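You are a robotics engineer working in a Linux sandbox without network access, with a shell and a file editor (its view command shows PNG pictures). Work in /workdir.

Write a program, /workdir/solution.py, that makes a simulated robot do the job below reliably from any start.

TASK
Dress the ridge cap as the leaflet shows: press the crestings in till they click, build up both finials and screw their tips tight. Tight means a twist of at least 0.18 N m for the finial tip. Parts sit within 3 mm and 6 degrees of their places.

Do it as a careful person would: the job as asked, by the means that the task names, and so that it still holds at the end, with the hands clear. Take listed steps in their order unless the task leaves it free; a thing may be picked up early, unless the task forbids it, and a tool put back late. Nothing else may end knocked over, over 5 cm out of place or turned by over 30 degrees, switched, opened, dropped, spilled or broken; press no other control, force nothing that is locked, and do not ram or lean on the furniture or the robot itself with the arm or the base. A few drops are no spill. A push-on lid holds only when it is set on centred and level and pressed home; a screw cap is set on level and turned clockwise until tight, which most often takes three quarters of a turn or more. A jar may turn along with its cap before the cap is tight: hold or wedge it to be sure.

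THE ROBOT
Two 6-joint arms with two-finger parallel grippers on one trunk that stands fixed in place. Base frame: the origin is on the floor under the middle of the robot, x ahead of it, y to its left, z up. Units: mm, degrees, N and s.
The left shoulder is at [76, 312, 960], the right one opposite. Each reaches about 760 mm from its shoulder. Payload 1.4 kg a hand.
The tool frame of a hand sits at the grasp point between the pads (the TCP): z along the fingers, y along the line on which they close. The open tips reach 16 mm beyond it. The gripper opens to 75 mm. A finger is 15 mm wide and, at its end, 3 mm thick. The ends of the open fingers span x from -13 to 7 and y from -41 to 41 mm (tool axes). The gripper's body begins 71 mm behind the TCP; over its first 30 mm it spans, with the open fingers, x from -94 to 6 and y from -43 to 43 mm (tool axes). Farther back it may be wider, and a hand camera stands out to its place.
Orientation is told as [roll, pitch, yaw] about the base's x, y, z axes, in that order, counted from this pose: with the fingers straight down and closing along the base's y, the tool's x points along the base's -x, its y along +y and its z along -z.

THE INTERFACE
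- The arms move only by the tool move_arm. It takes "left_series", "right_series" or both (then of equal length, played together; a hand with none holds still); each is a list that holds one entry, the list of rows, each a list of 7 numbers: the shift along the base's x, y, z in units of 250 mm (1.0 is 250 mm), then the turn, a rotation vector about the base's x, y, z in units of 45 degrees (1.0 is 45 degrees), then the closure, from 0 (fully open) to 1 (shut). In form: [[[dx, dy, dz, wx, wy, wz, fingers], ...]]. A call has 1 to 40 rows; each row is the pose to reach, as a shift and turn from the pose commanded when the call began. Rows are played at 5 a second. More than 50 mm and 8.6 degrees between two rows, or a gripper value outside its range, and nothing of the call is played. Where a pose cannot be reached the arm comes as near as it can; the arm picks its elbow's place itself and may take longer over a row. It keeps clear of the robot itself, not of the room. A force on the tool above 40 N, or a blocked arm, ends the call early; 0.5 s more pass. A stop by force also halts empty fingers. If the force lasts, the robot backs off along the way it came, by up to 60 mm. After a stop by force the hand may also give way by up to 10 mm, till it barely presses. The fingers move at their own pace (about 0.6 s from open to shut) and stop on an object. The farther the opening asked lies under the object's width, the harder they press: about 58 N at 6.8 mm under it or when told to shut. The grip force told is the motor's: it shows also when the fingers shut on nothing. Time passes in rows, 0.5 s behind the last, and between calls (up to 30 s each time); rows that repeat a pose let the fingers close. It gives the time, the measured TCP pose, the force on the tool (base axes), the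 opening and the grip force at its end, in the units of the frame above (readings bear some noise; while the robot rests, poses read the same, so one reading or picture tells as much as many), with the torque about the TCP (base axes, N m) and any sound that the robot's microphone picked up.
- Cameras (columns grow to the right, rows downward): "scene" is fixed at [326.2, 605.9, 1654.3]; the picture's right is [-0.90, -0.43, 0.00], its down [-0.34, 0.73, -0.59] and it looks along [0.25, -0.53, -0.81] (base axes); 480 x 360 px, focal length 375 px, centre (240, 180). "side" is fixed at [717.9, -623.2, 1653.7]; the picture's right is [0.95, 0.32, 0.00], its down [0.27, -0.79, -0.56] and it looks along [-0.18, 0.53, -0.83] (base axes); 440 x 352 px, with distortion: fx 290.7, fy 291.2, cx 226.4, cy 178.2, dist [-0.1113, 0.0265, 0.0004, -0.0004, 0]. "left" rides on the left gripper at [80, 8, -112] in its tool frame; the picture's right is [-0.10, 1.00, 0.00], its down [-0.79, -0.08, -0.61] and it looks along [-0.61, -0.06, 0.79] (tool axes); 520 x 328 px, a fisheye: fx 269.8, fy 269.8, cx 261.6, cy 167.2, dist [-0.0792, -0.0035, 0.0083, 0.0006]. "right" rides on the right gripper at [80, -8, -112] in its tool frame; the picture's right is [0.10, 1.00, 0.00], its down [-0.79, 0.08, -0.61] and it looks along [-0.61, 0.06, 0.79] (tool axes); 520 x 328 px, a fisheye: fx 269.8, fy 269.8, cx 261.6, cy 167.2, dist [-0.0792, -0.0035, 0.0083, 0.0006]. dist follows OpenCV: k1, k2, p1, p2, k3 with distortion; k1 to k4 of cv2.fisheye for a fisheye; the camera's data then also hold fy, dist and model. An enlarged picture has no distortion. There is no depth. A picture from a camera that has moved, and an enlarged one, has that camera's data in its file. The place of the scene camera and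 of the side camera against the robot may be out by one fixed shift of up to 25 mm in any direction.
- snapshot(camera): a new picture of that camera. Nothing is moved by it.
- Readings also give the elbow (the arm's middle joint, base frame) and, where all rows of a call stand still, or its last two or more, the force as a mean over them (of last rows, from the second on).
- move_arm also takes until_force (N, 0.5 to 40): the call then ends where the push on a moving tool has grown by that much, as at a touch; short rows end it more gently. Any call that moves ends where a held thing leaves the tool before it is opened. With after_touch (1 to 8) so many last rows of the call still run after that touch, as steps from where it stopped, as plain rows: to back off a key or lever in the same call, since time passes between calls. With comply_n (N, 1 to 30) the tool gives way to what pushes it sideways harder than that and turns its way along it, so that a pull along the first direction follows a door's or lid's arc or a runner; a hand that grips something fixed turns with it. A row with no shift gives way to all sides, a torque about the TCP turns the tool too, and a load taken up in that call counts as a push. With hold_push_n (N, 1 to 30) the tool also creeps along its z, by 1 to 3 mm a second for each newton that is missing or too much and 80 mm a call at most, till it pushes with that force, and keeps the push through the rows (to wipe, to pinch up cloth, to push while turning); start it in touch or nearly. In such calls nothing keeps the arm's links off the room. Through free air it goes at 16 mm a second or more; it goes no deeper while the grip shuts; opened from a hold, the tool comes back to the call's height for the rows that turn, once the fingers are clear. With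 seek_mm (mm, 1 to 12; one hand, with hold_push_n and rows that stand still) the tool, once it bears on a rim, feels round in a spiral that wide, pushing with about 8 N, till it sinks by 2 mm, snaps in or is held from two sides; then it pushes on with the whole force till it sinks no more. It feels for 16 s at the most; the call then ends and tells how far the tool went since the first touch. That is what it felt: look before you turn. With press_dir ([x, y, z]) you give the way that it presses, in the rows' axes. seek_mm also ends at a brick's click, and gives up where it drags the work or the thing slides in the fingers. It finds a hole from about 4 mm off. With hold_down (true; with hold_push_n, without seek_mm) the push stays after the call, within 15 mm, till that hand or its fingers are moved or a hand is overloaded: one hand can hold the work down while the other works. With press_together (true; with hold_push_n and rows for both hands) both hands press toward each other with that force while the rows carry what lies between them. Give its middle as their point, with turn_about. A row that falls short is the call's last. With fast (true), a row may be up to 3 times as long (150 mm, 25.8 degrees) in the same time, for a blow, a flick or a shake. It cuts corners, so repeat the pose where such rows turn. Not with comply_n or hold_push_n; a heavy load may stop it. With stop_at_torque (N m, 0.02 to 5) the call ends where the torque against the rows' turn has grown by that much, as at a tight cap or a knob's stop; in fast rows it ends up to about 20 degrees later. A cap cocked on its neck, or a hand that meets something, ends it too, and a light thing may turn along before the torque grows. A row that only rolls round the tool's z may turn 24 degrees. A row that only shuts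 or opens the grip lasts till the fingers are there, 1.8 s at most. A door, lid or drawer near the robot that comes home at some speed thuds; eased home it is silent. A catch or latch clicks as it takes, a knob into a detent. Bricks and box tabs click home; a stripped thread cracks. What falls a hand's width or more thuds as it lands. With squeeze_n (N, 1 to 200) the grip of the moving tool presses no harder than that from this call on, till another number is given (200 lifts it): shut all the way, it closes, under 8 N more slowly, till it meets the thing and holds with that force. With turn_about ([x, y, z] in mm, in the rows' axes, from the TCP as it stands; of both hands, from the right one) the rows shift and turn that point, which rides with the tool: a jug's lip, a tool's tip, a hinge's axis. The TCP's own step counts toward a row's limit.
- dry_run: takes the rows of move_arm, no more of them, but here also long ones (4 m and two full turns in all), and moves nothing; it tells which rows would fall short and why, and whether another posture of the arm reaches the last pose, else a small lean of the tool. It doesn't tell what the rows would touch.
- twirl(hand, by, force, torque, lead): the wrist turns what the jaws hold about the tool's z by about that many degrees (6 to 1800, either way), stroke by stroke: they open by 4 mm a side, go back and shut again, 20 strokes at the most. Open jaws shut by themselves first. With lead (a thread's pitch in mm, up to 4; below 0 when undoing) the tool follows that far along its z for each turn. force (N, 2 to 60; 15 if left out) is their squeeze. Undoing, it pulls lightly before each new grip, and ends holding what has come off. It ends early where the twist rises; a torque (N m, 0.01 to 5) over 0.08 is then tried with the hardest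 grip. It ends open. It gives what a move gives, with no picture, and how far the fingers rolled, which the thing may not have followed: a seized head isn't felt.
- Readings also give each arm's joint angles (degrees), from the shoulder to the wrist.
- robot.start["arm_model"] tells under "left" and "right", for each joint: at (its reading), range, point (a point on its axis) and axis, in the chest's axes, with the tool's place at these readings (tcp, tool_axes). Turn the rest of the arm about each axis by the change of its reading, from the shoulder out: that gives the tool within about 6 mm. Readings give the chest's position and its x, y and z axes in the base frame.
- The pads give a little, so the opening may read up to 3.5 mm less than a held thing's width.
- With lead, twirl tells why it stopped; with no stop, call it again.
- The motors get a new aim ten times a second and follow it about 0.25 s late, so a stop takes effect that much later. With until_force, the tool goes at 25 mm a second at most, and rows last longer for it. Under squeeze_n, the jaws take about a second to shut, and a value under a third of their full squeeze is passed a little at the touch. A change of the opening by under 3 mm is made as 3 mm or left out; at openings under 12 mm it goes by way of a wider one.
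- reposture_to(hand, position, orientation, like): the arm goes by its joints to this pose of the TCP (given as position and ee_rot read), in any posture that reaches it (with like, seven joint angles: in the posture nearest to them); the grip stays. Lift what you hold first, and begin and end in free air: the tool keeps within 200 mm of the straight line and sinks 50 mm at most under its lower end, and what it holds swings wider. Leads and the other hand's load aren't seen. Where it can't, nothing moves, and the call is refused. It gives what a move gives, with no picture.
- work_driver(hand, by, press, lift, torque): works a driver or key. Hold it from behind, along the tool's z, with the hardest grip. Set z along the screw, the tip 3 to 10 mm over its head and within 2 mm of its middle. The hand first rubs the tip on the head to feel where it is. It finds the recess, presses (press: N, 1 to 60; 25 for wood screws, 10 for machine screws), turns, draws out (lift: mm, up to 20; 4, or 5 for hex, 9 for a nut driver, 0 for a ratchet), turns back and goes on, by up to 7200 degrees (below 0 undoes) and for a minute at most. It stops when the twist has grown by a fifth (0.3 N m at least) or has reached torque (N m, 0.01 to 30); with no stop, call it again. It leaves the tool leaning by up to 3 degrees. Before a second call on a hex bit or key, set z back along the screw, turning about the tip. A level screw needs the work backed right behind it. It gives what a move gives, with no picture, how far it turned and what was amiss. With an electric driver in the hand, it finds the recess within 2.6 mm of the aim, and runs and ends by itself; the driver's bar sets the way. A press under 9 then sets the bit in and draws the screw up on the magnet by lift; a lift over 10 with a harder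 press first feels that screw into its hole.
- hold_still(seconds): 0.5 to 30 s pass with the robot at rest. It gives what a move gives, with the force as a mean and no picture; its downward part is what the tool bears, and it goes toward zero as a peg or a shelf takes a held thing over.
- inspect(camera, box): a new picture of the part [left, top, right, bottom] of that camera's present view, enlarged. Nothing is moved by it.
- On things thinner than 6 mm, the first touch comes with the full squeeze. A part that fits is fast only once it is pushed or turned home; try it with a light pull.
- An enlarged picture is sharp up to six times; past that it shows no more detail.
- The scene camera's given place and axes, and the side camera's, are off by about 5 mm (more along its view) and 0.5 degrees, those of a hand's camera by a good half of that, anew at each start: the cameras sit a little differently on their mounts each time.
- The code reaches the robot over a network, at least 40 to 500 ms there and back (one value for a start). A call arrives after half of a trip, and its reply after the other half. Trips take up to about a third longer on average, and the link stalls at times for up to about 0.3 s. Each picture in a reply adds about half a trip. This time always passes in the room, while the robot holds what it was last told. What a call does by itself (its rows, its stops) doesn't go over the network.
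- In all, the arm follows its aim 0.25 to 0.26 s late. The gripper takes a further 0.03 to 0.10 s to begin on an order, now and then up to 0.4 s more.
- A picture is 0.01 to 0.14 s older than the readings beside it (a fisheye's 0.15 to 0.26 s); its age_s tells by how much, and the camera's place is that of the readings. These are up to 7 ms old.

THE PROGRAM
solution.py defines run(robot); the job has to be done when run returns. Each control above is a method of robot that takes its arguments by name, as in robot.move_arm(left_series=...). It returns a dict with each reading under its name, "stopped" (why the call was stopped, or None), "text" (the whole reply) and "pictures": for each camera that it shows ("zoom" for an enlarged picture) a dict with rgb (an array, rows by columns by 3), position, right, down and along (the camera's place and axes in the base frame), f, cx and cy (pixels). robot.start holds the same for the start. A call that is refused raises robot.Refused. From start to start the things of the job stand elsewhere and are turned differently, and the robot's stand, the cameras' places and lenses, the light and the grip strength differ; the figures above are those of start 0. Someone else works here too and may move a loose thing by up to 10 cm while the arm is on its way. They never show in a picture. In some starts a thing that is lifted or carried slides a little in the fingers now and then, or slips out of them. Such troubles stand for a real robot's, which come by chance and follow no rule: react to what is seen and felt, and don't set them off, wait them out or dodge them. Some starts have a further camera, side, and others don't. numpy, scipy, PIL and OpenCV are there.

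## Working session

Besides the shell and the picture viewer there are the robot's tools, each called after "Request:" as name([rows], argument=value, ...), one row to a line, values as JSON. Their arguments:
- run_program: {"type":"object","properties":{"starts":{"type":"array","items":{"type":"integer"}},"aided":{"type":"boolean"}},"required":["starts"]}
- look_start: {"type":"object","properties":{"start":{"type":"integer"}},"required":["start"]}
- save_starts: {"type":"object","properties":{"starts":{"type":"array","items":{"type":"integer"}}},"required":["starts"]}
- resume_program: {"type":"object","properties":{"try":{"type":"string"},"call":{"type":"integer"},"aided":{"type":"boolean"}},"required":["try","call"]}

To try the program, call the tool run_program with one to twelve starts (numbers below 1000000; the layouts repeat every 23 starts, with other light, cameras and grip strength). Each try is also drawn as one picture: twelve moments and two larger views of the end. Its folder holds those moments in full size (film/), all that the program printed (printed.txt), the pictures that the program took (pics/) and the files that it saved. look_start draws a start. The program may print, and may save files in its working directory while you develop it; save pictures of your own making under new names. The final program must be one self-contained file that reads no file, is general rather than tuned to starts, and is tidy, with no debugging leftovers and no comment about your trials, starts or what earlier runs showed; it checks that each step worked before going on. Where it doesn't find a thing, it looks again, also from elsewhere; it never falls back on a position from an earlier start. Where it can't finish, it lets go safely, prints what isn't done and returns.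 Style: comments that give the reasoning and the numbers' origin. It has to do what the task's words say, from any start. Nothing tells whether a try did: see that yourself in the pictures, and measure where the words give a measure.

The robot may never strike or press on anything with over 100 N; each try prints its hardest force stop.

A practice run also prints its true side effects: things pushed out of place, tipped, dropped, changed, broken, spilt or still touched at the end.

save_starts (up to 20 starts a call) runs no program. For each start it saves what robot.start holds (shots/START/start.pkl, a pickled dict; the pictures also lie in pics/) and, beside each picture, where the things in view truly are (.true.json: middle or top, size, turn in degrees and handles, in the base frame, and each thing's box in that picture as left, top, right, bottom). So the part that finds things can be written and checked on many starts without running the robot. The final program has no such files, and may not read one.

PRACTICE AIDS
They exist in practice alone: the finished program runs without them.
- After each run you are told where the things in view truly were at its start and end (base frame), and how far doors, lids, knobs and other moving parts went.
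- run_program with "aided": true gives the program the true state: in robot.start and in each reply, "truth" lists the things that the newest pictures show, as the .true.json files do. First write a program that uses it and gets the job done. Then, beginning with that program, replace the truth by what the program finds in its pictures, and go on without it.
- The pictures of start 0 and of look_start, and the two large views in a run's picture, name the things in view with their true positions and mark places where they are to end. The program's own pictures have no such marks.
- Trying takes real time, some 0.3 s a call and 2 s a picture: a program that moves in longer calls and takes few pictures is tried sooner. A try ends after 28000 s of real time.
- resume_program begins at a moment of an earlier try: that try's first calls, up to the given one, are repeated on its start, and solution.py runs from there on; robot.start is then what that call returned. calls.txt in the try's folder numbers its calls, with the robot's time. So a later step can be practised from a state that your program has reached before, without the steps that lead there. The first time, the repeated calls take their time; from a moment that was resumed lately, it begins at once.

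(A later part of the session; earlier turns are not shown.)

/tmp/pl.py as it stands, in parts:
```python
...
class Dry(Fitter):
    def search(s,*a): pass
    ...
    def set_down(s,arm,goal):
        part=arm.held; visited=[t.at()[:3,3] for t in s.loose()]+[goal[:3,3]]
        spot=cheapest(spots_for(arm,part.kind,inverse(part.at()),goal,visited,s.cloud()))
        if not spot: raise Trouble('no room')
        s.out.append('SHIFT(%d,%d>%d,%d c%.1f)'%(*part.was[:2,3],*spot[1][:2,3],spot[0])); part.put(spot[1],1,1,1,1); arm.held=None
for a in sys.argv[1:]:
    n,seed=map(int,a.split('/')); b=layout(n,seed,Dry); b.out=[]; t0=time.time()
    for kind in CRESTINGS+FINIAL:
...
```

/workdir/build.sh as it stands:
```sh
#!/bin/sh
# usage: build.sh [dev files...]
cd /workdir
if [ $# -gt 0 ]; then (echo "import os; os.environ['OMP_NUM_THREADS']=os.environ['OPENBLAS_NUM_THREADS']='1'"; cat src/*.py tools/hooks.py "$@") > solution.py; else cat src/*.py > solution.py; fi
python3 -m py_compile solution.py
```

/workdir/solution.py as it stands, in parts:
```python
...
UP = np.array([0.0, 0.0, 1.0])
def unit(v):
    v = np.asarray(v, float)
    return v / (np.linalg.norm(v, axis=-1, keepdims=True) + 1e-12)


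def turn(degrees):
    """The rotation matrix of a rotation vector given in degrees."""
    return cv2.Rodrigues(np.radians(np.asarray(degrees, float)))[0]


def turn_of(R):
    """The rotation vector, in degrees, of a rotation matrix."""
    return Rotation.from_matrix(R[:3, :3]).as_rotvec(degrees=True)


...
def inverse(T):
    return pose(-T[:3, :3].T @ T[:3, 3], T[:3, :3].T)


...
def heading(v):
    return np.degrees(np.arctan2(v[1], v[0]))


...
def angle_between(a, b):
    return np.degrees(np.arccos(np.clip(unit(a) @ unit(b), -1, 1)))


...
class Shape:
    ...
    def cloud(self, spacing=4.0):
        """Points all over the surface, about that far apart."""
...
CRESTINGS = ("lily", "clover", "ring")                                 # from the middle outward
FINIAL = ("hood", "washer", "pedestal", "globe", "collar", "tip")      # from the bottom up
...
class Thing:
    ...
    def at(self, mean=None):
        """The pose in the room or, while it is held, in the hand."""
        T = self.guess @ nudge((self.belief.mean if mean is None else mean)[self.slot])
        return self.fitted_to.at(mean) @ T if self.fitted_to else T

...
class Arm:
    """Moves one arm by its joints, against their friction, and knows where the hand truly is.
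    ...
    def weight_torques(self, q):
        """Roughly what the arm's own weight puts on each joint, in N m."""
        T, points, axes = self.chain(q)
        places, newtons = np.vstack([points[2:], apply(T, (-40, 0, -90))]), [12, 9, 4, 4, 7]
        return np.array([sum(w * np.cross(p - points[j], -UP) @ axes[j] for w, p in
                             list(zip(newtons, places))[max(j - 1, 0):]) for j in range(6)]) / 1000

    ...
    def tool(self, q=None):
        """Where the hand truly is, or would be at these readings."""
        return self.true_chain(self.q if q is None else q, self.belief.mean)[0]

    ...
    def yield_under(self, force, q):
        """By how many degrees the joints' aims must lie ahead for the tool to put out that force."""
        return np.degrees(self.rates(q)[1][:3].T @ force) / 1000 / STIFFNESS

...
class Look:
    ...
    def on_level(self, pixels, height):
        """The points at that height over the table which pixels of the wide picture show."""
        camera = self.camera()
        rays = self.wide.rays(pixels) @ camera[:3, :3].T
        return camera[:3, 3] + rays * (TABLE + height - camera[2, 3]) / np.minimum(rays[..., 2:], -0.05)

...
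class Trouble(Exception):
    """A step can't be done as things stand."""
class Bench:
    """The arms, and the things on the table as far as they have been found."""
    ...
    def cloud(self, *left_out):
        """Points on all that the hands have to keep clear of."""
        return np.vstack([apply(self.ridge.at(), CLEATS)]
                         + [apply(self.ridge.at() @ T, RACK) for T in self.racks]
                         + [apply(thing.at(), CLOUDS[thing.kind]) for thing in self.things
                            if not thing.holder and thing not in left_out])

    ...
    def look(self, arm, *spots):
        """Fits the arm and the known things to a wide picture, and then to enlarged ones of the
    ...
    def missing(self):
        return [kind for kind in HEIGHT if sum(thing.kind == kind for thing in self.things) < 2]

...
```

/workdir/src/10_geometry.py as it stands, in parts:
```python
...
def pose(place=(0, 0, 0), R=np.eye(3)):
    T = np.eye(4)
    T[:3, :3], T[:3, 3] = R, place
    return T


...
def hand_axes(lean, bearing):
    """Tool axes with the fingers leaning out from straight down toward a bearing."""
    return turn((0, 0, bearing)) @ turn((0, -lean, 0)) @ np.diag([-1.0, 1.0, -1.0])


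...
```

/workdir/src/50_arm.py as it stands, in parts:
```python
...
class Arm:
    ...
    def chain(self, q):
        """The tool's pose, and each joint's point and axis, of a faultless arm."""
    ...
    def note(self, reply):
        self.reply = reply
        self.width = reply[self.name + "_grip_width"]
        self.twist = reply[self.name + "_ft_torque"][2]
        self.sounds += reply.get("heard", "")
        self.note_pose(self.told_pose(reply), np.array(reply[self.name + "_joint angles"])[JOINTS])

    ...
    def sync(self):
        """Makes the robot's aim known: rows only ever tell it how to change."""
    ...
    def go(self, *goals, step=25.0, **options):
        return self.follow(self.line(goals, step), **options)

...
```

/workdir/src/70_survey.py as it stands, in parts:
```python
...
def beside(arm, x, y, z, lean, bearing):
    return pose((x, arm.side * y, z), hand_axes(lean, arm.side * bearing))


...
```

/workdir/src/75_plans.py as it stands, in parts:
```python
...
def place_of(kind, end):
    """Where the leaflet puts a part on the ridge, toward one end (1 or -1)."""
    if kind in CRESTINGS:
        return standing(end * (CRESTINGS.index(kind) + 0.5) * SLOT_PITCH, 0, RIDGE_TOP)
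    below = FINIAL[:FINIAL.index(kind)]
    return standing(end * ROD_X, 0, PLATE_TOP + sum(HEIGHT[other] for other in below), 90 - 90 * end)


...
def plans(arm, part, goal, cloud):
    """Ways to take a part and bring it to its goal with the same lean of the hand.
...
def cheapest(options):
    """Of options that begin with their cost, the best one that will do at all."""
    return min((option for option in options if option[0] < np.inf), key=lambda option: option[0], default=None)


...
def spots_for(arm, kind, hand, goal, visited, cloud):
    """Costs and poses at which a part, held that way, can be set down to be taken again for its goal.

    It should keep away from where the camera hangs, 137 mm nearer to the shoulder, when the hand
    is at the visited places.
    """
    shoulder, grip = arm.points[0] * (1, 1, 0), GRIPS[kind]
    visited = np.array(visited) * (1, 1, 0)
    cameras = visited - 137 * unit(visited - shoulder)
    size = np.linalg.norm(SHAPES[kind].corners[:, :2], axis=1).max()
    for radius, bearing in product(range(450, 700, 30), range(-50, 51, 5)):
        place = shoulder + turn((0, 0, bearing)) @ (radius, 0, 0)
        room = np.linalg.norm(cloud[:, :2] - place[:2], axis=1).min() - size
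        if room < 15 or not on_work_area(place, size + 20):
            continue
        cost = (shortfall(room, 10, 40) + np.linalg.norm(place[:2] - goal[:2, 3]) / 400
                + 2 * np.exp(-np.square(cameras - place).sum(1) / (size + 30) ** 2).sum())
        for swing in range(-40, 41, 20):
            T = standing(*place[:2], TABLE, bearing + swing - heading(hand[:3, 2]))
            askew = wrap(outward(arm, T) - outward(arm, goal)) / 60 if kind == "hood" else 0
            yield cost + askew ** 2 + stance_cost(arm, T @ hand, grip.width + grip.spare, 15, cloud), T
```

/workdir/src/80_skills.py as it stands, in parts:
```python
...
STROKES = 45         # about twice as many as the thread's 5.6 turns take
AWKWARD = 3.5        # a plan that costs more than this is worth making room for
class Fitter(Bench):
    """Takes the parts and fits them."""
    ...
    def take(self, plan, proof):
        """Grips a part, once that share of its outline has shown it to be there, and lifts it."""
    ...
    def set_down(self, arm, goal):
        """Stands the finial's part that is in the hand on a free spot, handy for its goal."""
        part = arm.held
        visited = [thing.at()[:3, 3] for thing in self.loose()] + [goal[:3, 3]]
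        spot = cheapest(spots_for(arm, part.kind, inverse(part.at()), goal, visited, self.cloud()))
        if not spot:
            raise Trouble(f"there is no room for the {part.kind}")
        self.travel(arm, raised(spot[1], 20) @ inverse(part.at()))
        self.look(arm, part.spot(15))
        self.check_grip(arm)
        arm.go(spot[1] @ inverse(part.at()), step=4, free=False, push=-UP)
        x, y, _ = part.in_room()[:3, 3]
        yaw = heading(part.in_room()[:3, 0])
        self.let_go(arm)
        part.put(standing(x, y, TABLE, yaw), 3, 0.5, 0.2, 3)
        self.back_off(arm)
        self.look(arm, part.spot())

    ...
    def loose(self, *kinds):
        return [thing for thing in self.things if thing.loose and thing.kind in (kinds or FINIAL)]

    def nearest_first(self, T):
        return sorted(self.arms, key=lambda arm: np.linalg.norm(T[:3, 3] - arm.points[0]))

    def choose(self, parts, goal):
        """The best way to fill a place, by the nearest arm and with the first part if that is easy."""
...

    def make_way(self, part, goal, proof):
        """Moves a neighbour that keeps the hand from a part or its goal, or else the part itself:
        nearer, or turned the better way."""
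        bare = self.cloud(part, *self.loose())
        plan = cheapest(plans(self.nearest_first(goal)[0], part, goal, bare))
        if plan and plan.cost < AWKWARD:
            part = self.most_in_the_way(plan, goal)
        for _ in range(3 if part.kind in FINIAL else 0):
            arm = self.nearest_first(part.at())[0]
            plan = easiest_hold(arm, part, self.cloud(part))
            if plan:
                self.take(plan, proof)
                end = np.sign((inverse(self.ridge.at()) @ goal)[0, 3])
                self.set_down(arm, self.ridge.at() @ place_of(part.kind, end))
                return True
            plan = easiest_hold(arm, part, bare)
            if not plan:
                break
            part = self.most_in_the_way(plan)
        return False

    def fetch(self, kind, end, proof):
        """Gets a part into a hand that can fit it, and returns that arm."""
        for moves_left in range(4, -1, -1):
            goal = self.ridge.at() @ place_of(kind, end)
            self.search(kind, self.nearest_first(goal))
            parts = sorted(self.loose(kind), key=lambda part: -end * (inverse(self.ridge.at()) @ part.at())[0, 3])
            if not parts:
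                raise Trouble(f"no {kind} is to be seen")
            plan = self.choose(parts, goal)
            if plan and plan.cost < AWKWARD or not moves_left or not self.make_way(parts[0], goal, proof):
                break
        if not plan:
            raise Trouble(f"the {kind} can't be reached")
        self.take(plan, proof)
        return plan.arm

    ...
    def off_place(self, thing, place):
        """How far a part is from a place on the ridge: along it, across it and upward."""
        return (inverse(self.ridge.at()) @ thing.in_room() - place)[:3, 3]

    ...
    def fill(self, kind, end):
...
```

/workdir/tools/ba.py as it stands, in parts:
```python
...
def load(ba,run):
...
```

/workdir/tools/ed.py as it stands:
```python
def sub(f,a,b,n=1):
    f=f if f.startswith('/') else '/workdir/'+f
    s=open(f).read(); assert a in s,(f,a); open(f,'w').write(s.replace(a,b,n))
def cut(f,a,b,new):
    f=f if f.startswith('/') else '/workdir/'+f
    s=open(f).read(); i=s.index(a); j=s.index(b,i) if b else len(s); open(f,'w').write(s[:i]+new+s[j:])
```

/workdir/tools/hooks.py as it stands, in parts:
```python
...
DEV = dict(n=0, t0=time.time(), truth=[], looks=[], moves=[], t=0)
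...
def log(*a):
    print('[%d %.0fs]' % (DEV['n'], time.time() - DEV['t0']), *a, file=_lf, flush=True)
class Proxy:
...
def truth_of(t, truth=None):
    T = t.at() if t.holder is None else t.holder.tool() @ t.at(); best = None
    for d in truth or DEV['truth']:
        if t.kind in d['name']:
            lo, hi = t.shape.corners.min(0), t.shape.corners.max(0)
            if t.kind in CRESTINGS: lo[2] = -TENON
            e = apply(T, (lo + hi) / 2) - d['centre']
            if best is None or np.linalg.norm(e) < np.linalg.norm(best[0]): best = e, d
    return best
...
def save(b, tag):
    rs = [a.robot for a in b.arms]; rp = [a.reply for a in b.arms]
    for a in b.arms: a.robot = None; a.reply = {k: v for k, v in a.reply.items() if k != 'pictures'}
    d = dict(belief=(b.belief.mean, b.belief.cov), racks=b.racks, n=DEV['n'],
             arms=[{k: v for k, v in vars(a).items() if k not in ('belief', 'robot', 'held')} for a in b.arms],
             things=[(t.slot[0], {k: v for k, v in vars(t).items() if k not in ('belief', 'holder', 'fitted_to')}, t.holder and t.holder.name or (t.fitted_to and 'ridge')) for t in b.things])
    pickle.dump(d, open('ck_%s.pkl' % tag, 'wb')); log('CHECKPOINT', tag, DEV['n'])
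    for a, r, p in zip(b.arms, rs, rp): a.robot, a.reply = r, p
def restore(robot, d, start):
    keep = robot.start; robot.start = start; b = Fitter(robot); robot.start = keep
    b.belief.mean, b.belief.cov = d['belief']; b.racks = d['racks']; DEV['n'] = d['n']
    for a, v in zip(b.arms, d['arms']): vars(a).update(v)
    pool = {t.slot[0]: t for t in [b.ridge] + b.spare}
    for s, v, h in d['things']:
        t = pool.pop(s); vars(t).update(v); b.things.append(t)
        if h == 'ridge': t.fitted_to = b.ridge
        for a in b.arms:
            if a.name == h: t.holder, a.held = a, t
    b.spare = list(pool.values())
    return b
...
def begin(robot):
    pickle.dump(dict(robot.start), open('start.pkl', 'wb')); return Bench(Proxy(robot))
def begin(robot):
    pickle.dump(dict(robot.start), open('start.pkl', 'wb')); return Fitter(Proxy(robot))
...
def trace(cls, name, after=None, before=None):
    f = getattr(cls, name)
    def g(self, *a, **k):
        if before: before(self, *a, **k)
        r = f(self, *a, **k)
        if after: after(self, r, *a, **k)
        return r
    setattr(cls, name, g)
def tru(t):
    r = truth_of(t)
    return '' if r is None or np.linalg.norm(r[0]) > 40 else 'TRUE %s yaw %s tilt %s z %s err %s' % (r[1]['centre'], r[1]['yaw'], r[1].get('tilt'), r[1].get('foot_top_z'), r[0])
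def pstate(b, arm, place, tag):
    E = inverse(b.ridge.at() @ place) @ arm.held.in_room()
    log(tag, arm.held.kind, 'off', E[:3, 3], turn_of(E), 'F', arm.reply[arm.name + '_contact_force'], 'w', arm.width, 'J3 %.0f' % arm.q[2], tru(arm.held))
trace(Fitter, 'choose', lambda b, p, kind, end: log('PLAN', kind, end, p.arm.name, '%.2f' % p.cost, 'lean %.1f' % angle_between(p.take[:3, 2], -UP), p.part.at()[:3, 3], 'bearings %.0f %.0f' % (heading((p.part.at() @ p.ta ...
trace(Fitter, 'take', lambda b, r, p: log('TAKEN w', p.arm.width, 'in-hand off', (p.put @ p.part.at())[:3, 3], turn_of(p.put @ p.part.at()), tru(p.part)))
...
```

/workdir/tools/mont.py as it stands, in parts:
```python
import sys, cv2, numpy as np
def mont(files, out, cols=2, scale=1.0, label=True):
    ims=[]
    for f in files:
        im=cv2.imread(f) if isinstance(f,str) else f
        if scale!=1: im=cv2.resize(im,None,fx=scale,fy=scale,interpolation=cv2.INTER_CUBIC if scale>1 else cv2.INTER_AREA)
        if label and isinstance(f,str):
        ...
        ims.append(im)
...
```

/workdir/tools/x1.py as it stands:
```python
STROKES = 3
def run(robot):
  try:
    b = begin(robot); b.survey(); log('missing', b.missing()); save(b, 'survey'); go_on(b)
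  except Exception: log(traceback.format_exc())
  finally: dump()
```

```bash
cd /workdir && PYTHONPATH=tools python3 - <<'E'
from ed import *
sub('src/75_plans.py','''    It should keep away from where the camera hangs, 137 mm nearer to the shoulder, when the hand
    is at the visited places.
    """''','''    It should keep away from where the camera will hang, 137 mm behind the fingers, when the hand
    comes to the visited places from the shoulder's side or 25 degrees off it.
    """''')
sub('src/75_plans.py','''    cameras = visited - 137 * unit(visited - shoulder)
''','''    cameras = np.vstack([visited - 137 * unit(visited - shoulder) @ turn((0, 0, a)) for a in (-25, 0, 25)])
''')
sub('src/75_plans.py','''                + 2 * np.exp(''','''                + np.exp(''')
sub('src/80_skills.py','''    def make_way(self, part, goal, proof):
        """Moves a neighbour that keeps the hand from a part or its goal, or else the part itself:
        nearer, or turned the better way."""
        bare = self.cloud(part, *self.loose())
        plan = cheapest(plans(self.nearest_first(goal)[0], part, goal, bare))
''','''    def make_way(self, part, goal, proof, itself):
        """Moves a neighbour that keeps the hand from a part or its goal, or else the part itself:
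        nearer, or turned the better way."""
        bare = self.cloud(part, *self.loose())
        plan = not itself and cheapest(plans(self.nearest_first(goal)[0], part, goal, bare))
''')
cut('src/80_skills.py','''        for moves_left in range(4''','''        if not plan:
            raise Trouble(f"the {kind} can't''','''        for moves in range(5):
            goal = self.ridge.at() @ place_of(kind, end)
            self.search(kind, self.nearest_first(goal))
            parts = sorted(self.loose(kind), key=lambda part: -end * (inverse(self.ridge.at()) @ part.at())[0, 3])
            if not parts:
                raise Trouble(f"no {kind} is to be seen")
            plan = self.choose(parts, goal)
            if plan and plan.cost < AWKWARD or moves == 4:
                break
            if not self.make_way(parts[0], goal, proof, itself=kind == "hood" and moves % 2 == 0):
                break
''')
sub('src/80_skills.py','''[thing.at()[:3, 3] for thing in self.loose()] + [goal[:3, 3]]''','''[thing.at()[:3, 3] for thing in self.loose()] + 2 * [goal[:3, 3]]''')
s=open('/tmp/pl.py').read().replace('+[goal[:3,3]]','+2*[goal[:3,3]]').replace("b.out=[];","b.out=[]; b.emptied=[inverse(b.ridge.at())@t.at() for t in b.loose(*CRESTINGS)];"); open('/tmp/pl.py','w').write(s)

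# hooks
h=open('tools/hooks.py').read()
h=h.replace('racks=b.racks,','emptied=b.emptied,').replace("b.racks = d['racks']","b.emptied = d['emptied']").replace("('belief', 'robot', 'held')","('belief', 'robot', 'held', 'other')")
h=h[:h.index("trace(Fitter, 'choose'")]+'''trace(Fitter, 'take', lambda b, r, p, *a: log('TAKEN', p.part.kind, 'w', p.arm.width, 'in-hand off', (p.put @ p.part.at())[:3, 3], turn_of(p.put @ p.part.at()), tru(p.part)),
      lambda b, p, *a: log('PLAN', p.part.kind, p.arm.name, '%.2f' % p.cost, 'lean %.1f' % angle_between(p.take[:3, 2], -UP), p.part.at()[:3, 3], 'bearing %.0f' % heading((p.part.at() @ p.take)[:3, 2])))
trace(Fitter, 'set_down', lambda b, r, arm, goal: log('SETDOWN', [(t.kind, t.at()[:2, 3].round(), tru(t)) for t in b.loose() if np.linalg.norm(t.at()[:2, 3] - arm.tool()[:2, 3]) < 75]))
trace(Fitter, 'line_up', lambda b, r, arm, place, *a, **k: pstate(b, arm, place, 'LINED'))
for _n in ('enter', 'press', 'lower'): trace(Fitter, _n, lambda b, r, arm, place, _n=_n: pstate(b, arm, place, _n.upper()))
def _fitted(b, r, kind, end, *a, **k):
    t = [t for t in b.things if t.kind == kind and t.fitted_to and np.sign(t.guess[0, 3]) == end][0]
    log('FITTED', kind, end, b.belief.mean[t.slot], 'proof %.2f' % DEV['proof'].get(t, -1), tru(t)); save(b, '%s%d' % (kind, end))
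trace(Fitter, 'fit', _fitted)
trace(Fitter, 'recover', None, lambda b, *a: save(b, 'trouble%d' % DEV['n']))
trace(Bench, 'survey', lambda b, r: (log('SURVEYED missing', b.missing()), save(b, 'survey')))
trace(Bench, 'identify', lambda b, r, look, px: log('  ident', r and (r.kind, r.at()[:3, 3].round(), '%.2f' % look.quality[r]), look.on_level(px, 25).round()))
trace(Arm, 'sync', lambda a, r: log('  sync', a.name, a.aim_known))
_pr = print
def print(*a, **k):
    _pr(*a, **k)
    if 'file' not in k: log('TROUBLE' if 'again' in a[0] else 'PRINT', *a)

_snd = Arm.send
def _sn(self, aims, closures, **o):
    q0, a0 = self.q.copy(), self.aim.copy(); r = _snd(self, aims, closures, **o)
    import sys; f = sys._getframe(1); L = f.f_locals
    DEV['moves'].append(dict(n=DEV['n'], arm=self.name, by=f.f_code.co_name, q0=q0, a0=a0, aims=np.array(aims), q=self.q.copy(), done=r, held=self.held and self.held.kind, free=L.get('free'), path=np.array(L['path']) if 'path' in L else None,
        tq=self.weight_torques(self.q), unit=self.yield_under(UP, self.q), F=self.reply[self.name + '_contact_force'], M=self.reply[self.name + '_ft_torque'], t=self.reply['t'], w=self.width, tool=self.tool()))
    return r
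Arm.send = _sn
def dump(b=None):
    pickle.dump(DEV['looks'], open('looks.pkl', 'wb')); pickle.dump(DEV['moves'], open('moves.pkl', 'wb'))
# ---- truth watch: a thing is new if nothing of its name has been seen within 4 mm of there
SEEN = {}
def watch(truth):
    held = [a.held.kind for a in DEV['b'].arms if a.held] if DEV.get('b') else []
    for d in truth:
        c = np.array(d['centre']); L = SEEN.setdefault(d['name'], [])
        if not L or min(np.linalg.norm(c - e) for e in L) > 4:
            if DEV['n'] > 80 and not any(h in d['name'].replace('cresting', '') for h in held): log('MOVED', d['name'], c, 'yaw', d['yaw'], 'tilt', d.get('tilt'))
            L.append(c)
_pg = Proxy.__getattr__
def _g(s, name):
    f = _pg(s, name)
    def g(**k):
        r = f(**k)
        if r.get('truth'): watch(r['truth'])
        return r
    return g
Proxy.__getattr__ = _g
_bi = Bench.__init__
def _b(self, robot): _bi(self, robot); DEV['b'] = self; watch(robot.start.get('truth') or [])
Bench.__init__ = _b
_lk = Bench.look
def _l(self, arm, *spots):
    H = arm.held and arm.held.at(); r = _lk(self, arm, *spots); DEV['proof'] = r.proof
    import sys; f = sys._getframe(1)
    if f.f_code.co_name == 'sight': log('  sight', f.f_locals['part'].kind, '%.2f' % r.proof[f.f_locals['part']])
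    if arm.held:
        E = inverse(H) @ arm.held.at()
        if np.linalg.norm(E[:3, 3]) > 1.5 or np.linalg.norm(turn_of(E)) > 2.5 or r.proof[arm.held] < .4: log('INHAND', arm.held.kind, E[:3, 3], turn_of(E), 'q %.2f' % r.proof[arm.held], 'w', arm.width, tru(arm.held))
    if f.f_code.co_name == 'measure': log('  tip h %.1f' % self.off_place(f.f_locals['tip'], f.f_locals['place'])[2], 'ridge', self.ridge.at()[:3, 3], tru(f.f_locals['tip']))
    return r
Bench.look = _l
trace(Fitter, 'tighten', lambda b, r, arm, arc: log('TIGHTEN', r, arm.twist, len(arc)))
trace(Fitter, 'screw', lambda b, r, arm, tip, place: log('SCREWED h %.1f' % (inverse(b.ridge.at() @ place) @ tip.at())[2, 3], tru(tip)))
def fitted(b, kind, end): return any(t.kind == kind and t.fitted_to and np.sign(t.guess[0, 3]) == end for t in b.things)
def go_on(b, kinds=CRESTINGS + FINIAL):
    for kind in kinds:
        for end in (1, -1):
            if not fitted(b, kind, end): b.fill(kind, end)
def few_strokes(n):
    global STROKES; STROKES = n; f = Fitter.screw
    def g(*a):
        try: f(*a)
        except Trouble as e:
            if 'tight' not in str(e): raise
    Fitter.screw = g
_run = run
def run(robot):
    try: pickle.dump(dict(robot.start), open('start.pkl', 'wb')); _run(Proxy(robot))
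    except Exception: log(traceback.format_exc())
    finally: dump()
'''
h=h.replace("if t.kind in d['name']:","if t.kind in d['name'].replace('cresting', ''):")
open('tools/hooks.py','w').write(h)
open('tools/x1.py','w').write('few_strokes(3)\n')
E
sed -i 's/ | grep -v "MOVED clover"//' E; sed -i 's/grep -v "  fit/grep -v "  sync\\|  fit/' L
(python3 /tmp/pl.py 0/0 4/0 3/1 > /tmp/a.txt 2>&1 &  python3 /tmp/pl.py 1/1 1/2 2/2 3/2 > /tmp/b.txt 2>&1; wait); cat /tmp/a.txt /tmp/b.txt; ./build.sh tools/x1.py; python3 -m pyflakes solution.py 2>/dev/null | head
```

```text
0/0 64s tir:0.0/35 SHIFT(571,-466>657,-352 c0.3) war:1.8/50
4/0 49s hor:3.2/70 SHIFT(803,-446>747,-360 c2.5) hor:1.6/63
3/1 56s hol:1.2/68 SHIFT(787,360>651,515 c1.8) hol:0.9/58
1/1 47s hol:1.5/68 SHIFT(804,294>739,419 c1.1) hol:0.9/60
1/2 41s 
2/2 45s 
3/2 44s 
```

Request:
run_program(starts=[3,4], aided=true)

```text
start 3: the program ran to its end; ended at 1201 s after 1002 calls; force stops 0; side effects: none; picture: runs/035_start3/film.png
truly, at the start (base frame, mm): end hood middle [737.0, 342.0, 767.0], turned 80.0 degrees; weather washer middle [461.0, 220.0, 744.0], turned 59.0 degrees; finial pedestal middle [554.0, 237.0, 758.0], turned 75.0 degrees; finial globe middle [553.0, 310.0, 762.0], turned 92.0 degrees; finial collar middle [476.0, 289.0, 746.0], turned 75.0 degrees; end hood middle [741.0, -367.0, 767.0], turned -87.0 degrees; weather washer middle [545.0, -469.0, 744.0], turned -85.0 degrees; finial pedestal middle [462.0, -432.0, 758.0], turned -73.0 degrees; finial globe middle [562.0, -301.0, 762.0], turned -99.0 degrees; finial collar middle [549.0, -373.0, 746.0], turned -101.0 degrees; lily cresting middle [495.0, 66.0, 793.0], turned -108.0 degrees; clover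 cresting middle [472.0, -2.0, 783.0], turned -108.0 degrees; ring cresting middle [517.0, 134.0, 774.0], turned -108.0 degrees; finial tip middle [565.0, 456.0, 779.0], turned -96.0 degrees; lily cresting middle [479.0, -242.0, 793.0], turned -96.0 degrees; clover cresting middle [493.0, -99.0, 783.0], turned -96.0 degrees
truly, at the end (base frame, mm): end hood middle [670.0, 143.0, 775.0], turned 90.0 degrees; weather washer middle [669.0, 128.0, 806.0], turned 67.0 degrees; finial pedestal middle [670.0, 128.0, 828.0], turned 65.0 degrees; finial globe middle [669.0, 127.0, 868.0], turned 72.0 degrees; finial collar middle [669.0, 127.0, 896.0], turned 65.0 degrees; end hood middle [671.0, -244.0, 775.0], turned -90.0 degrees; weather washer middle [670.0, -228.0, 806.0], turned -66.0 degrees; finial pedestal middle [670.0, -228.0, 828.0], turned -44.0 degrees; finial globe middle [669.0, -229.0, 868.0], turned -89.0 degrees; finial collar middle [669.0, -229.0, 896.0], turned -56.0 degrees; lily cresting middle [670.0, -26.0, 825.0], turned -90.0 degrees; clover cresting middle [670.0, 24.0, 816.0], turned -89.0 degrees; ring cresting middle [670.0, 74.0, 806.0], turned -90.0 degrees; finial tip middle [670.0, 127.0, 948.0], turned -72.0 degrees; lily cresting middle [670.0, -76.0, 825.0], turned -90.0 degrees; clover cresting middle [670.0, -126.0, 816.0], turned -90.0 degrees
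The ridge cap is dressed and both tips are tight.

start 4: the program ran to its end; ended at 686 s after 477 calls; force stops 0; side effects: none; picture: runs/035_start4/film.png
truly, at the start (base frame, mm): end hood middle [792.0, 262.0, 767.0], turned 76.0 degrees; weather washer middle [474.0, 231.0, 744.0], turned 71.0 degrees; finial pedestal middle [576.0, 282.0, 758.0], turned 81.0 degrees; finial globe middle [639.0, 364.0, 762.0], turned 103.0 degrees; finial collar middle [459.0, 306.0, 746.0], turned 58.0 degrees; end hood middle [811.0, -459.0, 767.0], turned -58.0 degrees; weather washer middle [555.0, -495.0, 744.0], turned -68.0 degrees; finial pedestal middle [460.0, -403.0, 758.0], turned -82.0 degrees; finial globe middle [635.0, -377.0, 762.0], turned -66.0 degrees; finial collar middle [509.0, -331.0, 746.0], turned -54.0 degrees; lily cresting middle [479.0, 89.0, 793.0], turned -70.0 degrees; clover cresting middle [504.0, 22.0, 783.0], turned -70.0 degrees; ring cresting middle [455.0, 157.0, 774.0], turned -70.0 degrees; finial tip middle [560.0, 399.0, 779.0], turned -99.0 degrees; lily cresting middle [504.0, -229.0, 793.0], turned -80.0 degrees; clover cresting middle [478.0, -87.0, 783.0], turned -80.0 degrees
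truly, at the end (base frame, mm): end hood middle [670.0, 144.0, 775.0], turned 89.0 degrees; weather washer middle [474.0, 231.0, 744.0], turned 71.0 degrees; finial pedestal middle [576.0, 282.0, 758.0], turned 81.0 degrees; finial globe middle [639.0, 364.0, 762.0], turned 103.0 degrees; finial collar middle [459.0, 306.0, 746.0], turned 58.0 degrees; end hood middle [837.0, -467.0, 767.0], turned -56.0 degrees; weather washer middle [555.0, -495.0, 744.0], turned -68.0 degrees; finial pedestal middle [460.0, -403.0, 758.0], turned -82.0 degrees; finial globe middle [635.0, -377.0, 762.0], turned -66.0 degrees; finial collar middle [509.0, -331.0, 746.0], turned -54.0 degrees; lily cresting middle [670.0, -25.0, 825.0], turned -91.0 degrees; clover cresting middle [670.0, 25.0, 816.0], turned -90.0 degrees; ring cresting middle [670.0, 75.0, 806.0], turned -89.0 degrees; finial tip middle [560.0, 399.0, 779.0], turned -99.0 degrees; lily cresting middle [670.0, -75.0, 825.0], turned -90.0 degrees; clover cresting middle [670.0, -125.0, 816.0], turned -90.0 degrees
Trying again: the hood isn't in the hand.
Trying again: the hood can't be reached.
Trying again: the hood can't be reached.
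Trying again: the hood can't be reached.
Stopped: the hood can't be reached. Not fitted: hood, washer, washer, pedestal, pedestal, globe, globe, collar, collar, tip, tip.
```

```bash
cd /workdir && W=190 ./E 035_start3 "TROUBLE|Error|thud|EXTRA|INHAND|MOVED|SCREW|tip h" 50; awk '/PLAN hood right/{f=1} f' runs/035_start4/log.txt | sed 's/  */ /g' | cut -c1-230 | head -40
```

```text
== runs/035_start3
[118 138s] EXTRA {'heard': 'snap', 'stopped in row 7 (right hand)': 'the arm was blocked; the commanded pose is now the measured one'}
[164 195s] EXTRA {'heard': 'snap', 'stopped in row 7 (right hand)': 'the arm was blocked; the commanded pose is now the measured one'}
[223 264s] EXTRA {'heard': 'snap'}
[266 316s] EXTRA {'heard': 'snap'}
[330 390s] EXTRA {'heard': 'snap'}
[376 447s] EXTRA {'heard': 'snap'}
[904 1282s] MOVED finial pedestal [ 670. -228. 828.] yaw -44 tilt 0
[912 1312s] tip h 7 ridge [657.9 -55.61 740.24] [670, 128, 949] yaw -125 tilt 0 z [909, 988] err [-11.74 -6.28 -1.2 ]
[957 1464s] INHAND tip [-0.34 1.32 -0.85] [-0.08 -0.21 0. ] q 0.73 w 26.2 
[980 1528s] tip h 7.8 ridge [658.27 -54.89 740.27] 
[421 617s] PLAN hood right 4.23 lean 70.0 [ 798.53 -452.55 739.63] bearing -12
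[424 623s] fit r [424] d [-0.04 0.86 0.34] [0.05 0.01 0.07] hood:0.86/100
[425 624s] fit r [425] d [-0.11 -0.06 0.03] [ 0.03 -0. -0.01] hood:0.76/166
[425 624s] sight hood 0.86
[428 627s] fit r [428] d [0.36 0.95 0.88] [ 0.02 -0.13 0.09] hood:0.82/144
[429 628s] fit r [429] d [-0.08 0. 0. ] [-0.01 0.01 -0.01] hood:0.70/196
[429 628s] sight hood 0.82
[439 636s] settle [ 3.97 -2.84 1.63 -0.07 -0.65 -0.12] -> [ 1.72 -0.69 -0.7 0.72 1.67 0.3 ] tries 10 J3 27
[441 637s] fit r [441] d [-0.1 -0.48 0.06] [ 0.01 -0.03 -0.08] hood:0.82/148
[442 638s] fit r [442] d [-0.01 -0.03 -0.01] [-0.01 -0. 0. ] hood:0.66/193
[442 638s] sight hood 0.82
[452 647s] settle [ 1.77 0.31 -5.93 0.73 1.71 0.34] -> [ 1.49 -0.23 -1.01 0.56 2.13 0.31] tries 10 J3 27
[453 648s] MOVED end hood [ 837. -467. 767.] yaw -56.0 tilt 0
[453 648s] TROUBLE Trying again: the hood isn't in the hand.
[453 648s] CHECKPOINT trouble453 453
[457 654s] fit r [457] d [-0.36 0.63 -0.72] [-0.07 0.14 -0.04] ridge:0.59/260 pedestal:0.85/30 globe:0.87/20 tip:0.97/24 washer:0.89/24 clover:0.70/71 ring:0.75/39 collar:0.81/16 lily:0.54/38 globe:0.93/29 tip:0.90/35 collar:0.79/
[458 656s] ident None [ 851. -226. 765.]
[459 658s] ident None [ 813. -345. 765.]
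[460 659s] ident None [ 512. -156. 765.]
[463 663s] fit r [463] d [ 0.5 0.17 -0.1 ] [ 0. -0.05 -0.02] ridge:0.62/230 pedestal:0.81/28 globe:0.88/17 tip:0.92/22 washer:0.85/20 ring:0.74/31 collar:0.83/17 lily:0.67/41 globe:0.94/25 tip:0.95/33 collar:0.80/28 pedestal:0.78/
[464 665s] ident None [ 395. -309. 765.]
[465 666s] ident None [ 395. -390. 765.]
[468 670s] fit r [468] d [0.75 0.15 0.7 ] [ 0.24 -0.19 -0.02] ridge:0.62/149 pedestal:0.63/22 globe:0.72/13 tip:0.85/8 washer:0.42/15 clover:0.63/41 ring:0.74/24 lily:0.67/51 globe:0.91/30 tip:0.87/36 collar:0.76/31 pedestal:0.81/
[469 671s] ident None [ 395. -294. 765.]
[472 675s] fit r [472] d [0.76 0.61 0.02] [ 0.1 -0.14 0.03] ridge:0.72/248 clover:0.71/41 ring:0.66/26 lily:0.55/55 globe:0.83/37 lily:0.66/60 clover:0.71/62 ring:0.76/45 hood:0.84/20
[473 677s] fit r [473] d [-0.99 -0.09 0.05] [-0. -0.02 -0.06] hood:0.72/286
[473 677s] ident ('hood', array([ 822., -460., 740.]), '0.72') [ 802. -467. 765.]
[474 678s] ident None [ 849. -312. 765.]
[475 680s] ident None [ 834. -246. 765.]
[476 681s] ident None [ 857. -361. 765.]
[477 684s] TROUBLE Trying again: the hood can't be reached.
[477 684s] CHECKPOINT trouble477 477
[477 685s] TROUBLE Trying again: the hood can't be reached.
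[477 685s] CHECKPOINT trouble477 477
[477 685s] TROUBLE Trying again: the hood can't be reached.
[477 685s] CHECKPOINT trouble477 477
[477 686s] PRINT Stopped: the hood can't be reached. Not fitted: hood, washer, washer, pedestal, pedestal, globe, globe, collar, collar, tip, tip.
```

```bash
cd /workdir && python3 tools/mont.py v/m.png 3 0.6 runs/035_start4/o0428.jpg runs/035_start4/o0429.jpg runs/035_start4/o0441.jpg runs/035_start4/o0442.jpg; python3 - <<'E'
import pickle,numpy as np
np.set_printoptions(precision=2,suppress=True,linewidth=200)
M=pickle.load(open('/workdir/runs/035_start4/moves.pkl','rb'))
for m in M:
    if 421<m['n']<455: print(m['n'],m['by'][:4],m['tool'][:3,3],m['q'],m['aims'][-1]-m['q'],m['F'],m['w'])
E
```

```text
422 foll [ 783.85 -446.34  833.21] [-10.6   85.86  23.93  -0.12  90.76  -1.01] [ 0.13  1.32 -0.62  1.21 -0.85 -0.93] [1.1, -0.2, 0.9] 49.9
423 rest [ 782.57 -449.62  829.88] [-10.69  86.58  22.79   0.79  90.77  -1.  ] [ 0.09 -0.97  0.94 -0.9   0.06 -0.05] [1.2, 0.8, -0.3] 49.9
426 foll [ 778.1  -450.12  800.89] [-10.92  89.63  22.07  -0.14  90.11  -1.34] [-0.22  4.35 -6.    1.41 -0.89 -0.88] [-0.2, 0.2, 2.0] 49.9
427 rest [ 778.42 -448.56  802.13] [-10.88  88.96  23.34  -1.04  90.24  -1.27] [-0.04  0.63 -1.66  1.1  -0.08 -0.09] [-0.1, -0.9, -0.4] 49.9
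430 foll [ 780.52 -449.12  806.41] [-10.98  87.97  25.94  -4.25  90.13  -1.31] [-0.34  1.22 -1.89  0.05 -0.04 -0.02] [1.4, -0.8, 0.4] 49.9
431 foll [ 781.39 -448.85  806.49] [-10.94  87.73  27.05  -5.93  90.36  -1.28] [-0.07  0.19 -0.01 -0.62  1.18 -0.05] [2.9, 0.2, -0.5] 49.9
432 foll [ 780.85 -449.32  805.4 ] [-11.03  87.79  27.02  -5.75  90.07  -1.29] [-0.42 -0.1  -0.56  1.29 -0.97 -0.  ] [2.2, -0.3, -1.5] 49.9
433 foll [ 780.68 -450.53  805.33] [-11.01  87.79  27.11  -5.85  90.79  -1.28] [-0.07 -0.05 -0.68  1.49  0.75 -0.02] [1.8, 0.3, -0.5] 49.9
434 foll [ 779.51 -448.81  802.94] [-11.    87.42  28.03  -6.01  90.3   -1.3 ] [-0.05  0.31 -1.52  0.55 -0.63  0.01] [2.8, -0.6, -1.4] 49.9
435 foll [ 780.2  -449.87  803.6 ] [-10.98  87.75  27.44  -6.05  90.63  -1.31] [-0.07 -0.37  0.   -1.    0.77 -0.01] [1.7, -0.7, -1.1] 49.9
436 foll [ 781.08 -449.75  804.78] [-10.98  88.04  26.8   -5.9   90.52  -1.3 ] [-0.04 -0.34  0.04 -1.22  0.15 -0.03] [0.8, -0.1, -0.6] 49.9
437 foll [ 781.35 -449.6   805.24] [-10.96  87.98  26.95  -6.1   90.47  -1.51] [-0.07  0.01 -0.74  0.39  0.09 -0.82] [-0.2, 0.2, -0.9] 49.9
438 foll [ 781.21 -449.78  805.02] [-10.95  88.    26.91  -6.07  90.56  -1.38] [-0.06 -0.06 -0.56  0.16  0.85  0.93] [1.0, -0.2, -0.1] 49.9
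439 foll [ 781.11 -449.56  805.17] [-10.92  87.83  27.24  -6.24  90.6   -1.43] [-0.08  0.12 -0.92  0.35  0.    0.08] [1.1, -0.5, -0.6] 49.9
440 rest [ 781.01 -449.77  804.97] [-10.92  87.83  27.24  -6.24  90.6   -1.43] [-0.05 -0.05 -0.59  0.19  0.04  0.02] [0.5, -0.6, -0.3] 49.9
443 foll [ 783.14 -450.68  806.43] [-10.96  88.21  27.19  -7.84  90.39  -1.08] [-0.04  2.3  -0.76 -0.58 -0.87  0.68] [-1.5, 0.2, 1.6] 49.9
444 foll [ 782.84 -450.35  806.32] [-10.97  87.93  27.84  -8.21  90.19  -1.17] [-0.03  2.9  -1.25  0.66 -0.76 -0.84] [-0.5, -0.3, 0.2] 49.9
445 foll [ 782.1  -450.84  800.38] [-11.01  88.93  26.74  -7.71  90.26  -1.15] [-0.01  2.01  0.51 -0.22 -0.03 -0.05] [-3.0, -0.1, 2.8] 49.9
446 foll [ 782.71 -449.67  802.16] [-10.95  88.81  26.71  -7.55  90.21  -1.1 ] [-0.1   0.26 -0.56  1.68 -0.84 -0.08] [-0.7, 0.2, 2.0] 49.9
447 foll [ 783.33 -449.31  801.53] [-10.83  89.54  25.24  -6.72  90.35  -1.22] [-0.16 -0.59  0.88  1.41 -0.15 -0.81] [-0.9, 0.0, 0.5] 49.9
448 foll [ 782.79 -450.2   801.24] [-10.85  89.37  25.59  -6.81  90.33  -1.23] [-0.03  0.31 -0.95  2.19  0.   -0.94] [-2.3, 1.1, 0.2] 49.9
449 foll [ 782.12 -450.66  800.76] [-10.91  89.18  25.85  -6.69  90.28  -1.3 ] [ 0.02  0.32 -0.85  2.17  0.04 -1.01] [-0.7, -0.1, 1.1] 49.9
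450 foll [ 781.73 -450.68  800.55] [-10.97  88.97  26.26  -6.77  90.22  -1.26] [ 0.02  0.36 -1.    2.46  0.06 -0.12] [0.6, 0.3, 0.7] 49.9
451 foll [ 781.15 -450.51  800.18] [-11.01  88.52  27.25  -7.31  90.18  -1.27] [-0.01  0.58 -1.58  3.05  0.03 -0.07] [0.8, 0.2, -0.5] 49.9
452 foll [ 781.31 -449.59  800.06] [-10.93  88.58  27.09  -7.22  90.35  -1.18] [-0.13  0.08 -0.44  0.69 -0.18  0.83] [0.4, -0.4, 0.0] 49.9
453 grip [ 781.15 -450.56  800.23] [-11.    88.57  27.13  -7.23  90.17  -1.17] [-0.06  0.1  -0.48  0.7  -0.    0.82] [0.3, -0.4, -0.6] 0.0
454 grip [ 781.37 -450.67  800.12] [-10.98  88.79  26.7   -7.02  90.29  -1.17] [-0.08 -0.12 -0.04  0.49 -0.13  0.82] [-1.3, -0.2, -0.6] 49.5
```

View /workdir/v/m.png

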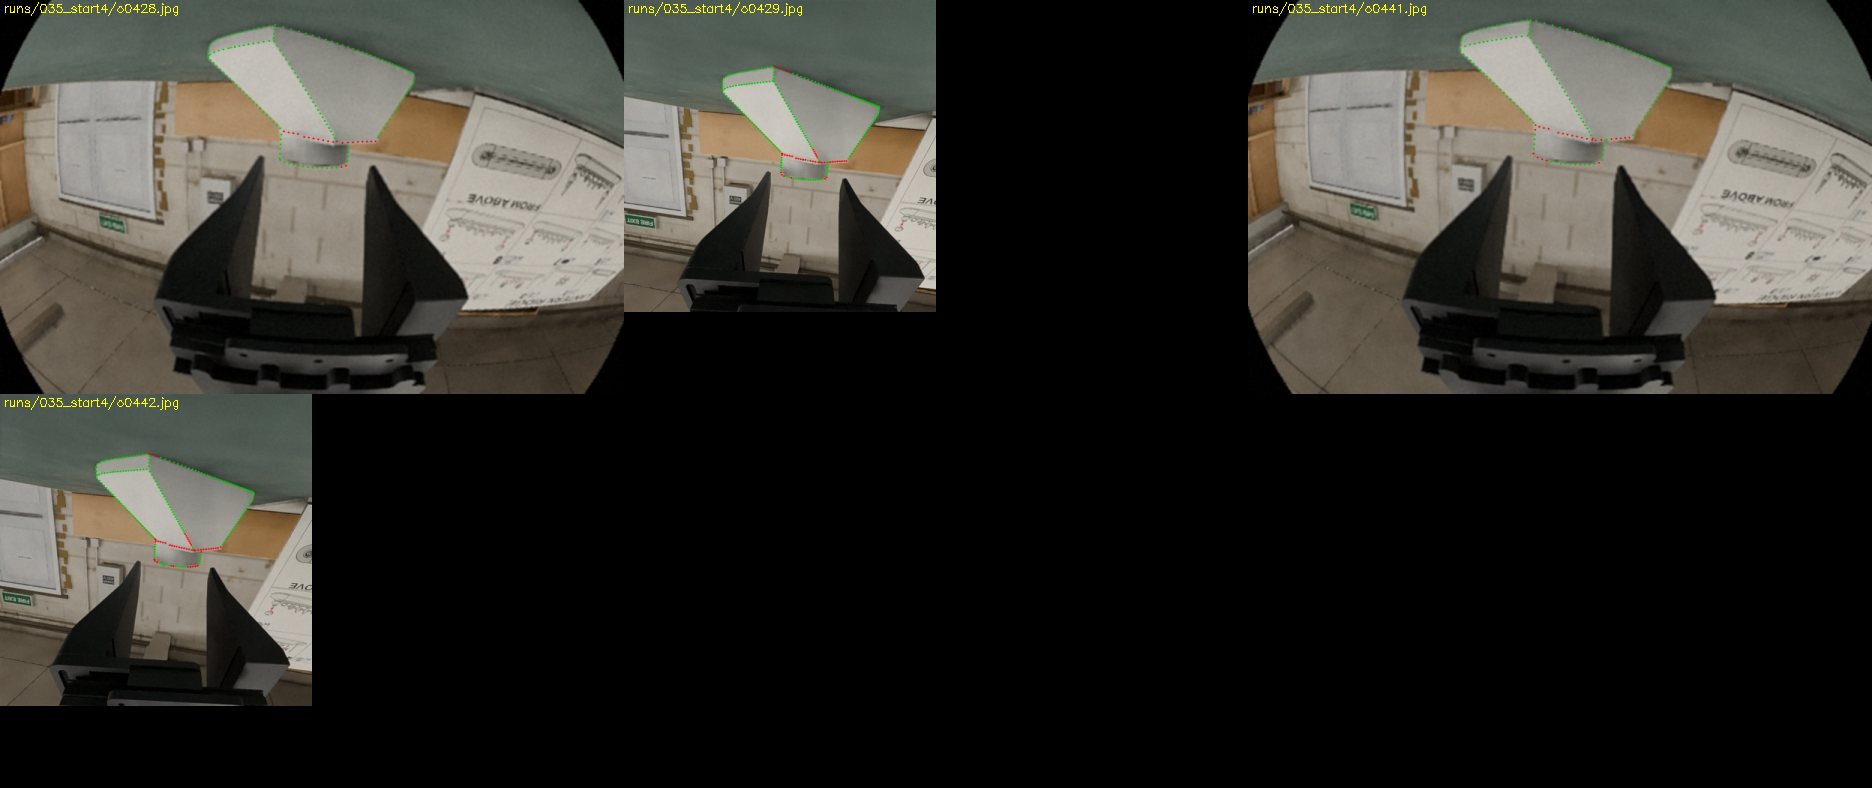

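```bash
cd /workdir && cat > tools/x2.py <<'E'
def run(robot):
  try:
    b = begin(robot); a = b.arms[1]; R = a.robot
    def P(x, z=830, lean=68): return pose((x, -450, z), hand_axes(lean, -11))
    a.go(beside(a, 600, 450, 1000, 60, 11)); a.go(P(740, 900)); a.go(P(760, 880))
    def show(tag): log(tag, a.chain(a.q)[0][:3, 3], 'lean %.1f' % angle_between(a.chain(a.q)[0][:3, 2], -UP), a.q, a.reply['right_joint angles'], [k for k in a.reply if 'reach' in k])
    show('start'); a.sync(); show('sync')
    def raw(d):
        r = R.move_arm(right_series=[[[d / 250 * .98, -d / 250 * .19, 0, 0, 0, 0, 0]] * 3]); a.note(r)
    for k in range(14): raw(4); show('raw %d' % (4 * k + 4))
    a.aim_known = False; a.go(P(760, 880)); show('back')
    for j3 in (25, 20, 15, 10, 5, 1):
        q = a.q.copy(); q[1] += (q[2] - j3) * .49; q[3] += (q[2] - j3) * .51; q[2] = j3
        T = a.chain(q)[0]; rot = Rotation.from_matrix(T[:3, :3] @ hand_axes(0, 0).T).as_euler('xyz', degrees=True)
        try: a.note(R.reposture_to(hand='right', position=T[:3, 3].tolist(), orientation=rot.tolist(), like=np.insert(q, 2, 0).tolist())); show('repost %d %s' % (j3, T[:3, 3]))
        except R.Refused as e: log('refused', j3, str(e)[:200])
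  except Exception: log(traceback.format_exc())
E
./build.sh tools/x2.py
```

```text
(no output)
```

Request:
run_program(starts=[4], aided=true)

```text
start 4: the program ran to its end; ended at 38 s after 27 calls; force stops 0; side effects: none; picture: runs/036_start4/film.png
truly, at the start (base frame, mm): end hood middle [792.0, 262.0, 767.0], turned 76.0 degrees; weather washer middle [474.0, 231.0, 744.0], turned 71.0 degrees; finial pedestal middle [576.0, 282.0, 758.0], turned 81.0 degrees; finial globe middle [639.0, 364.0, 762.0], turned 103.0 degrees; finial collar middle [459.0, 306.0, 746.0], turned 58.0 degrees; end hood middle [811.0, -459.0, 767.0], turned -58.0 degrees; weather washer middle [555.0, -495.0, 744.0], turned -68.0 degrees; finial pedestal middle [460.0, -403.0, 758.0], turned -82.0 degrees; finial globe middle [635.0, -377.0, 762.0], turned -66.0 degrees; finial collar middle [509.0, -331.0, 746.0], turned -54.0 degrees; lily cresting middle [479.0, 89.0, 793.0], turned -70.0 degrees; clover cresting middle [504.0, 22.0, 783.0], turned -70.0 degrees; ring cresting middle [455.0, 157.0, 774.0], turned -70.0 degrees; finial tip middle [560.0, 399.0, 779.0], turned -99.0 degrees; lily cresting middle [504.0, -229.0, 793.0], turned -80.0 degrees; clover cresting middle [478.0, -87.0, 783.0], turned -80.0 degrees
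truly, at the end (base frame, mm): end hood middle [792.0, 262.0, 767.0], turned 76.0 degrees; weather washer middle [474.0, 231.0, 744.0], turned 71.0 degrees; finial pedestal middle [576.0, 282.0, 758.0], turned 81.0 degrees; finial globe middle [639.0, 364.0, 762.0], turned 103.0 degrees; finial collar middle [459.0, 306.0, 746.0], turned 58.0 degrees; end hood middle [811.0, -459.0, 767.0], turned -58.0 degrees; weather washer middle [555.0, -495.0, 744.0], turned -68.0 degrees; finial pedestal middle [460.0, -403.0, 758.0], turned -82.0 degrees; finial globe middle [635.0, -377.0, 762.0], turned -66.0 degrees; finial collar middle [509.0, -331.0, 746.0], turned -54.0 degrees; lily cresting middle [479.0, 89.0, 793.0], turned -70.0 degrees; clover cresting middle [504.0, 22.0, 783.0], turned -70.0 degrees; ring cresting middle [455.0, 157.0, 774.0], turned -70.0 degrees; finial tip middle [560.0, 399.0, 779.0], turned -99.0 degrees; lily cresting middle [504.0, -229.0, 793.0], turned -80.0 degrees; clover cresting middle [478.0, -87.0, 783.0], turned -80.0 degrees
```

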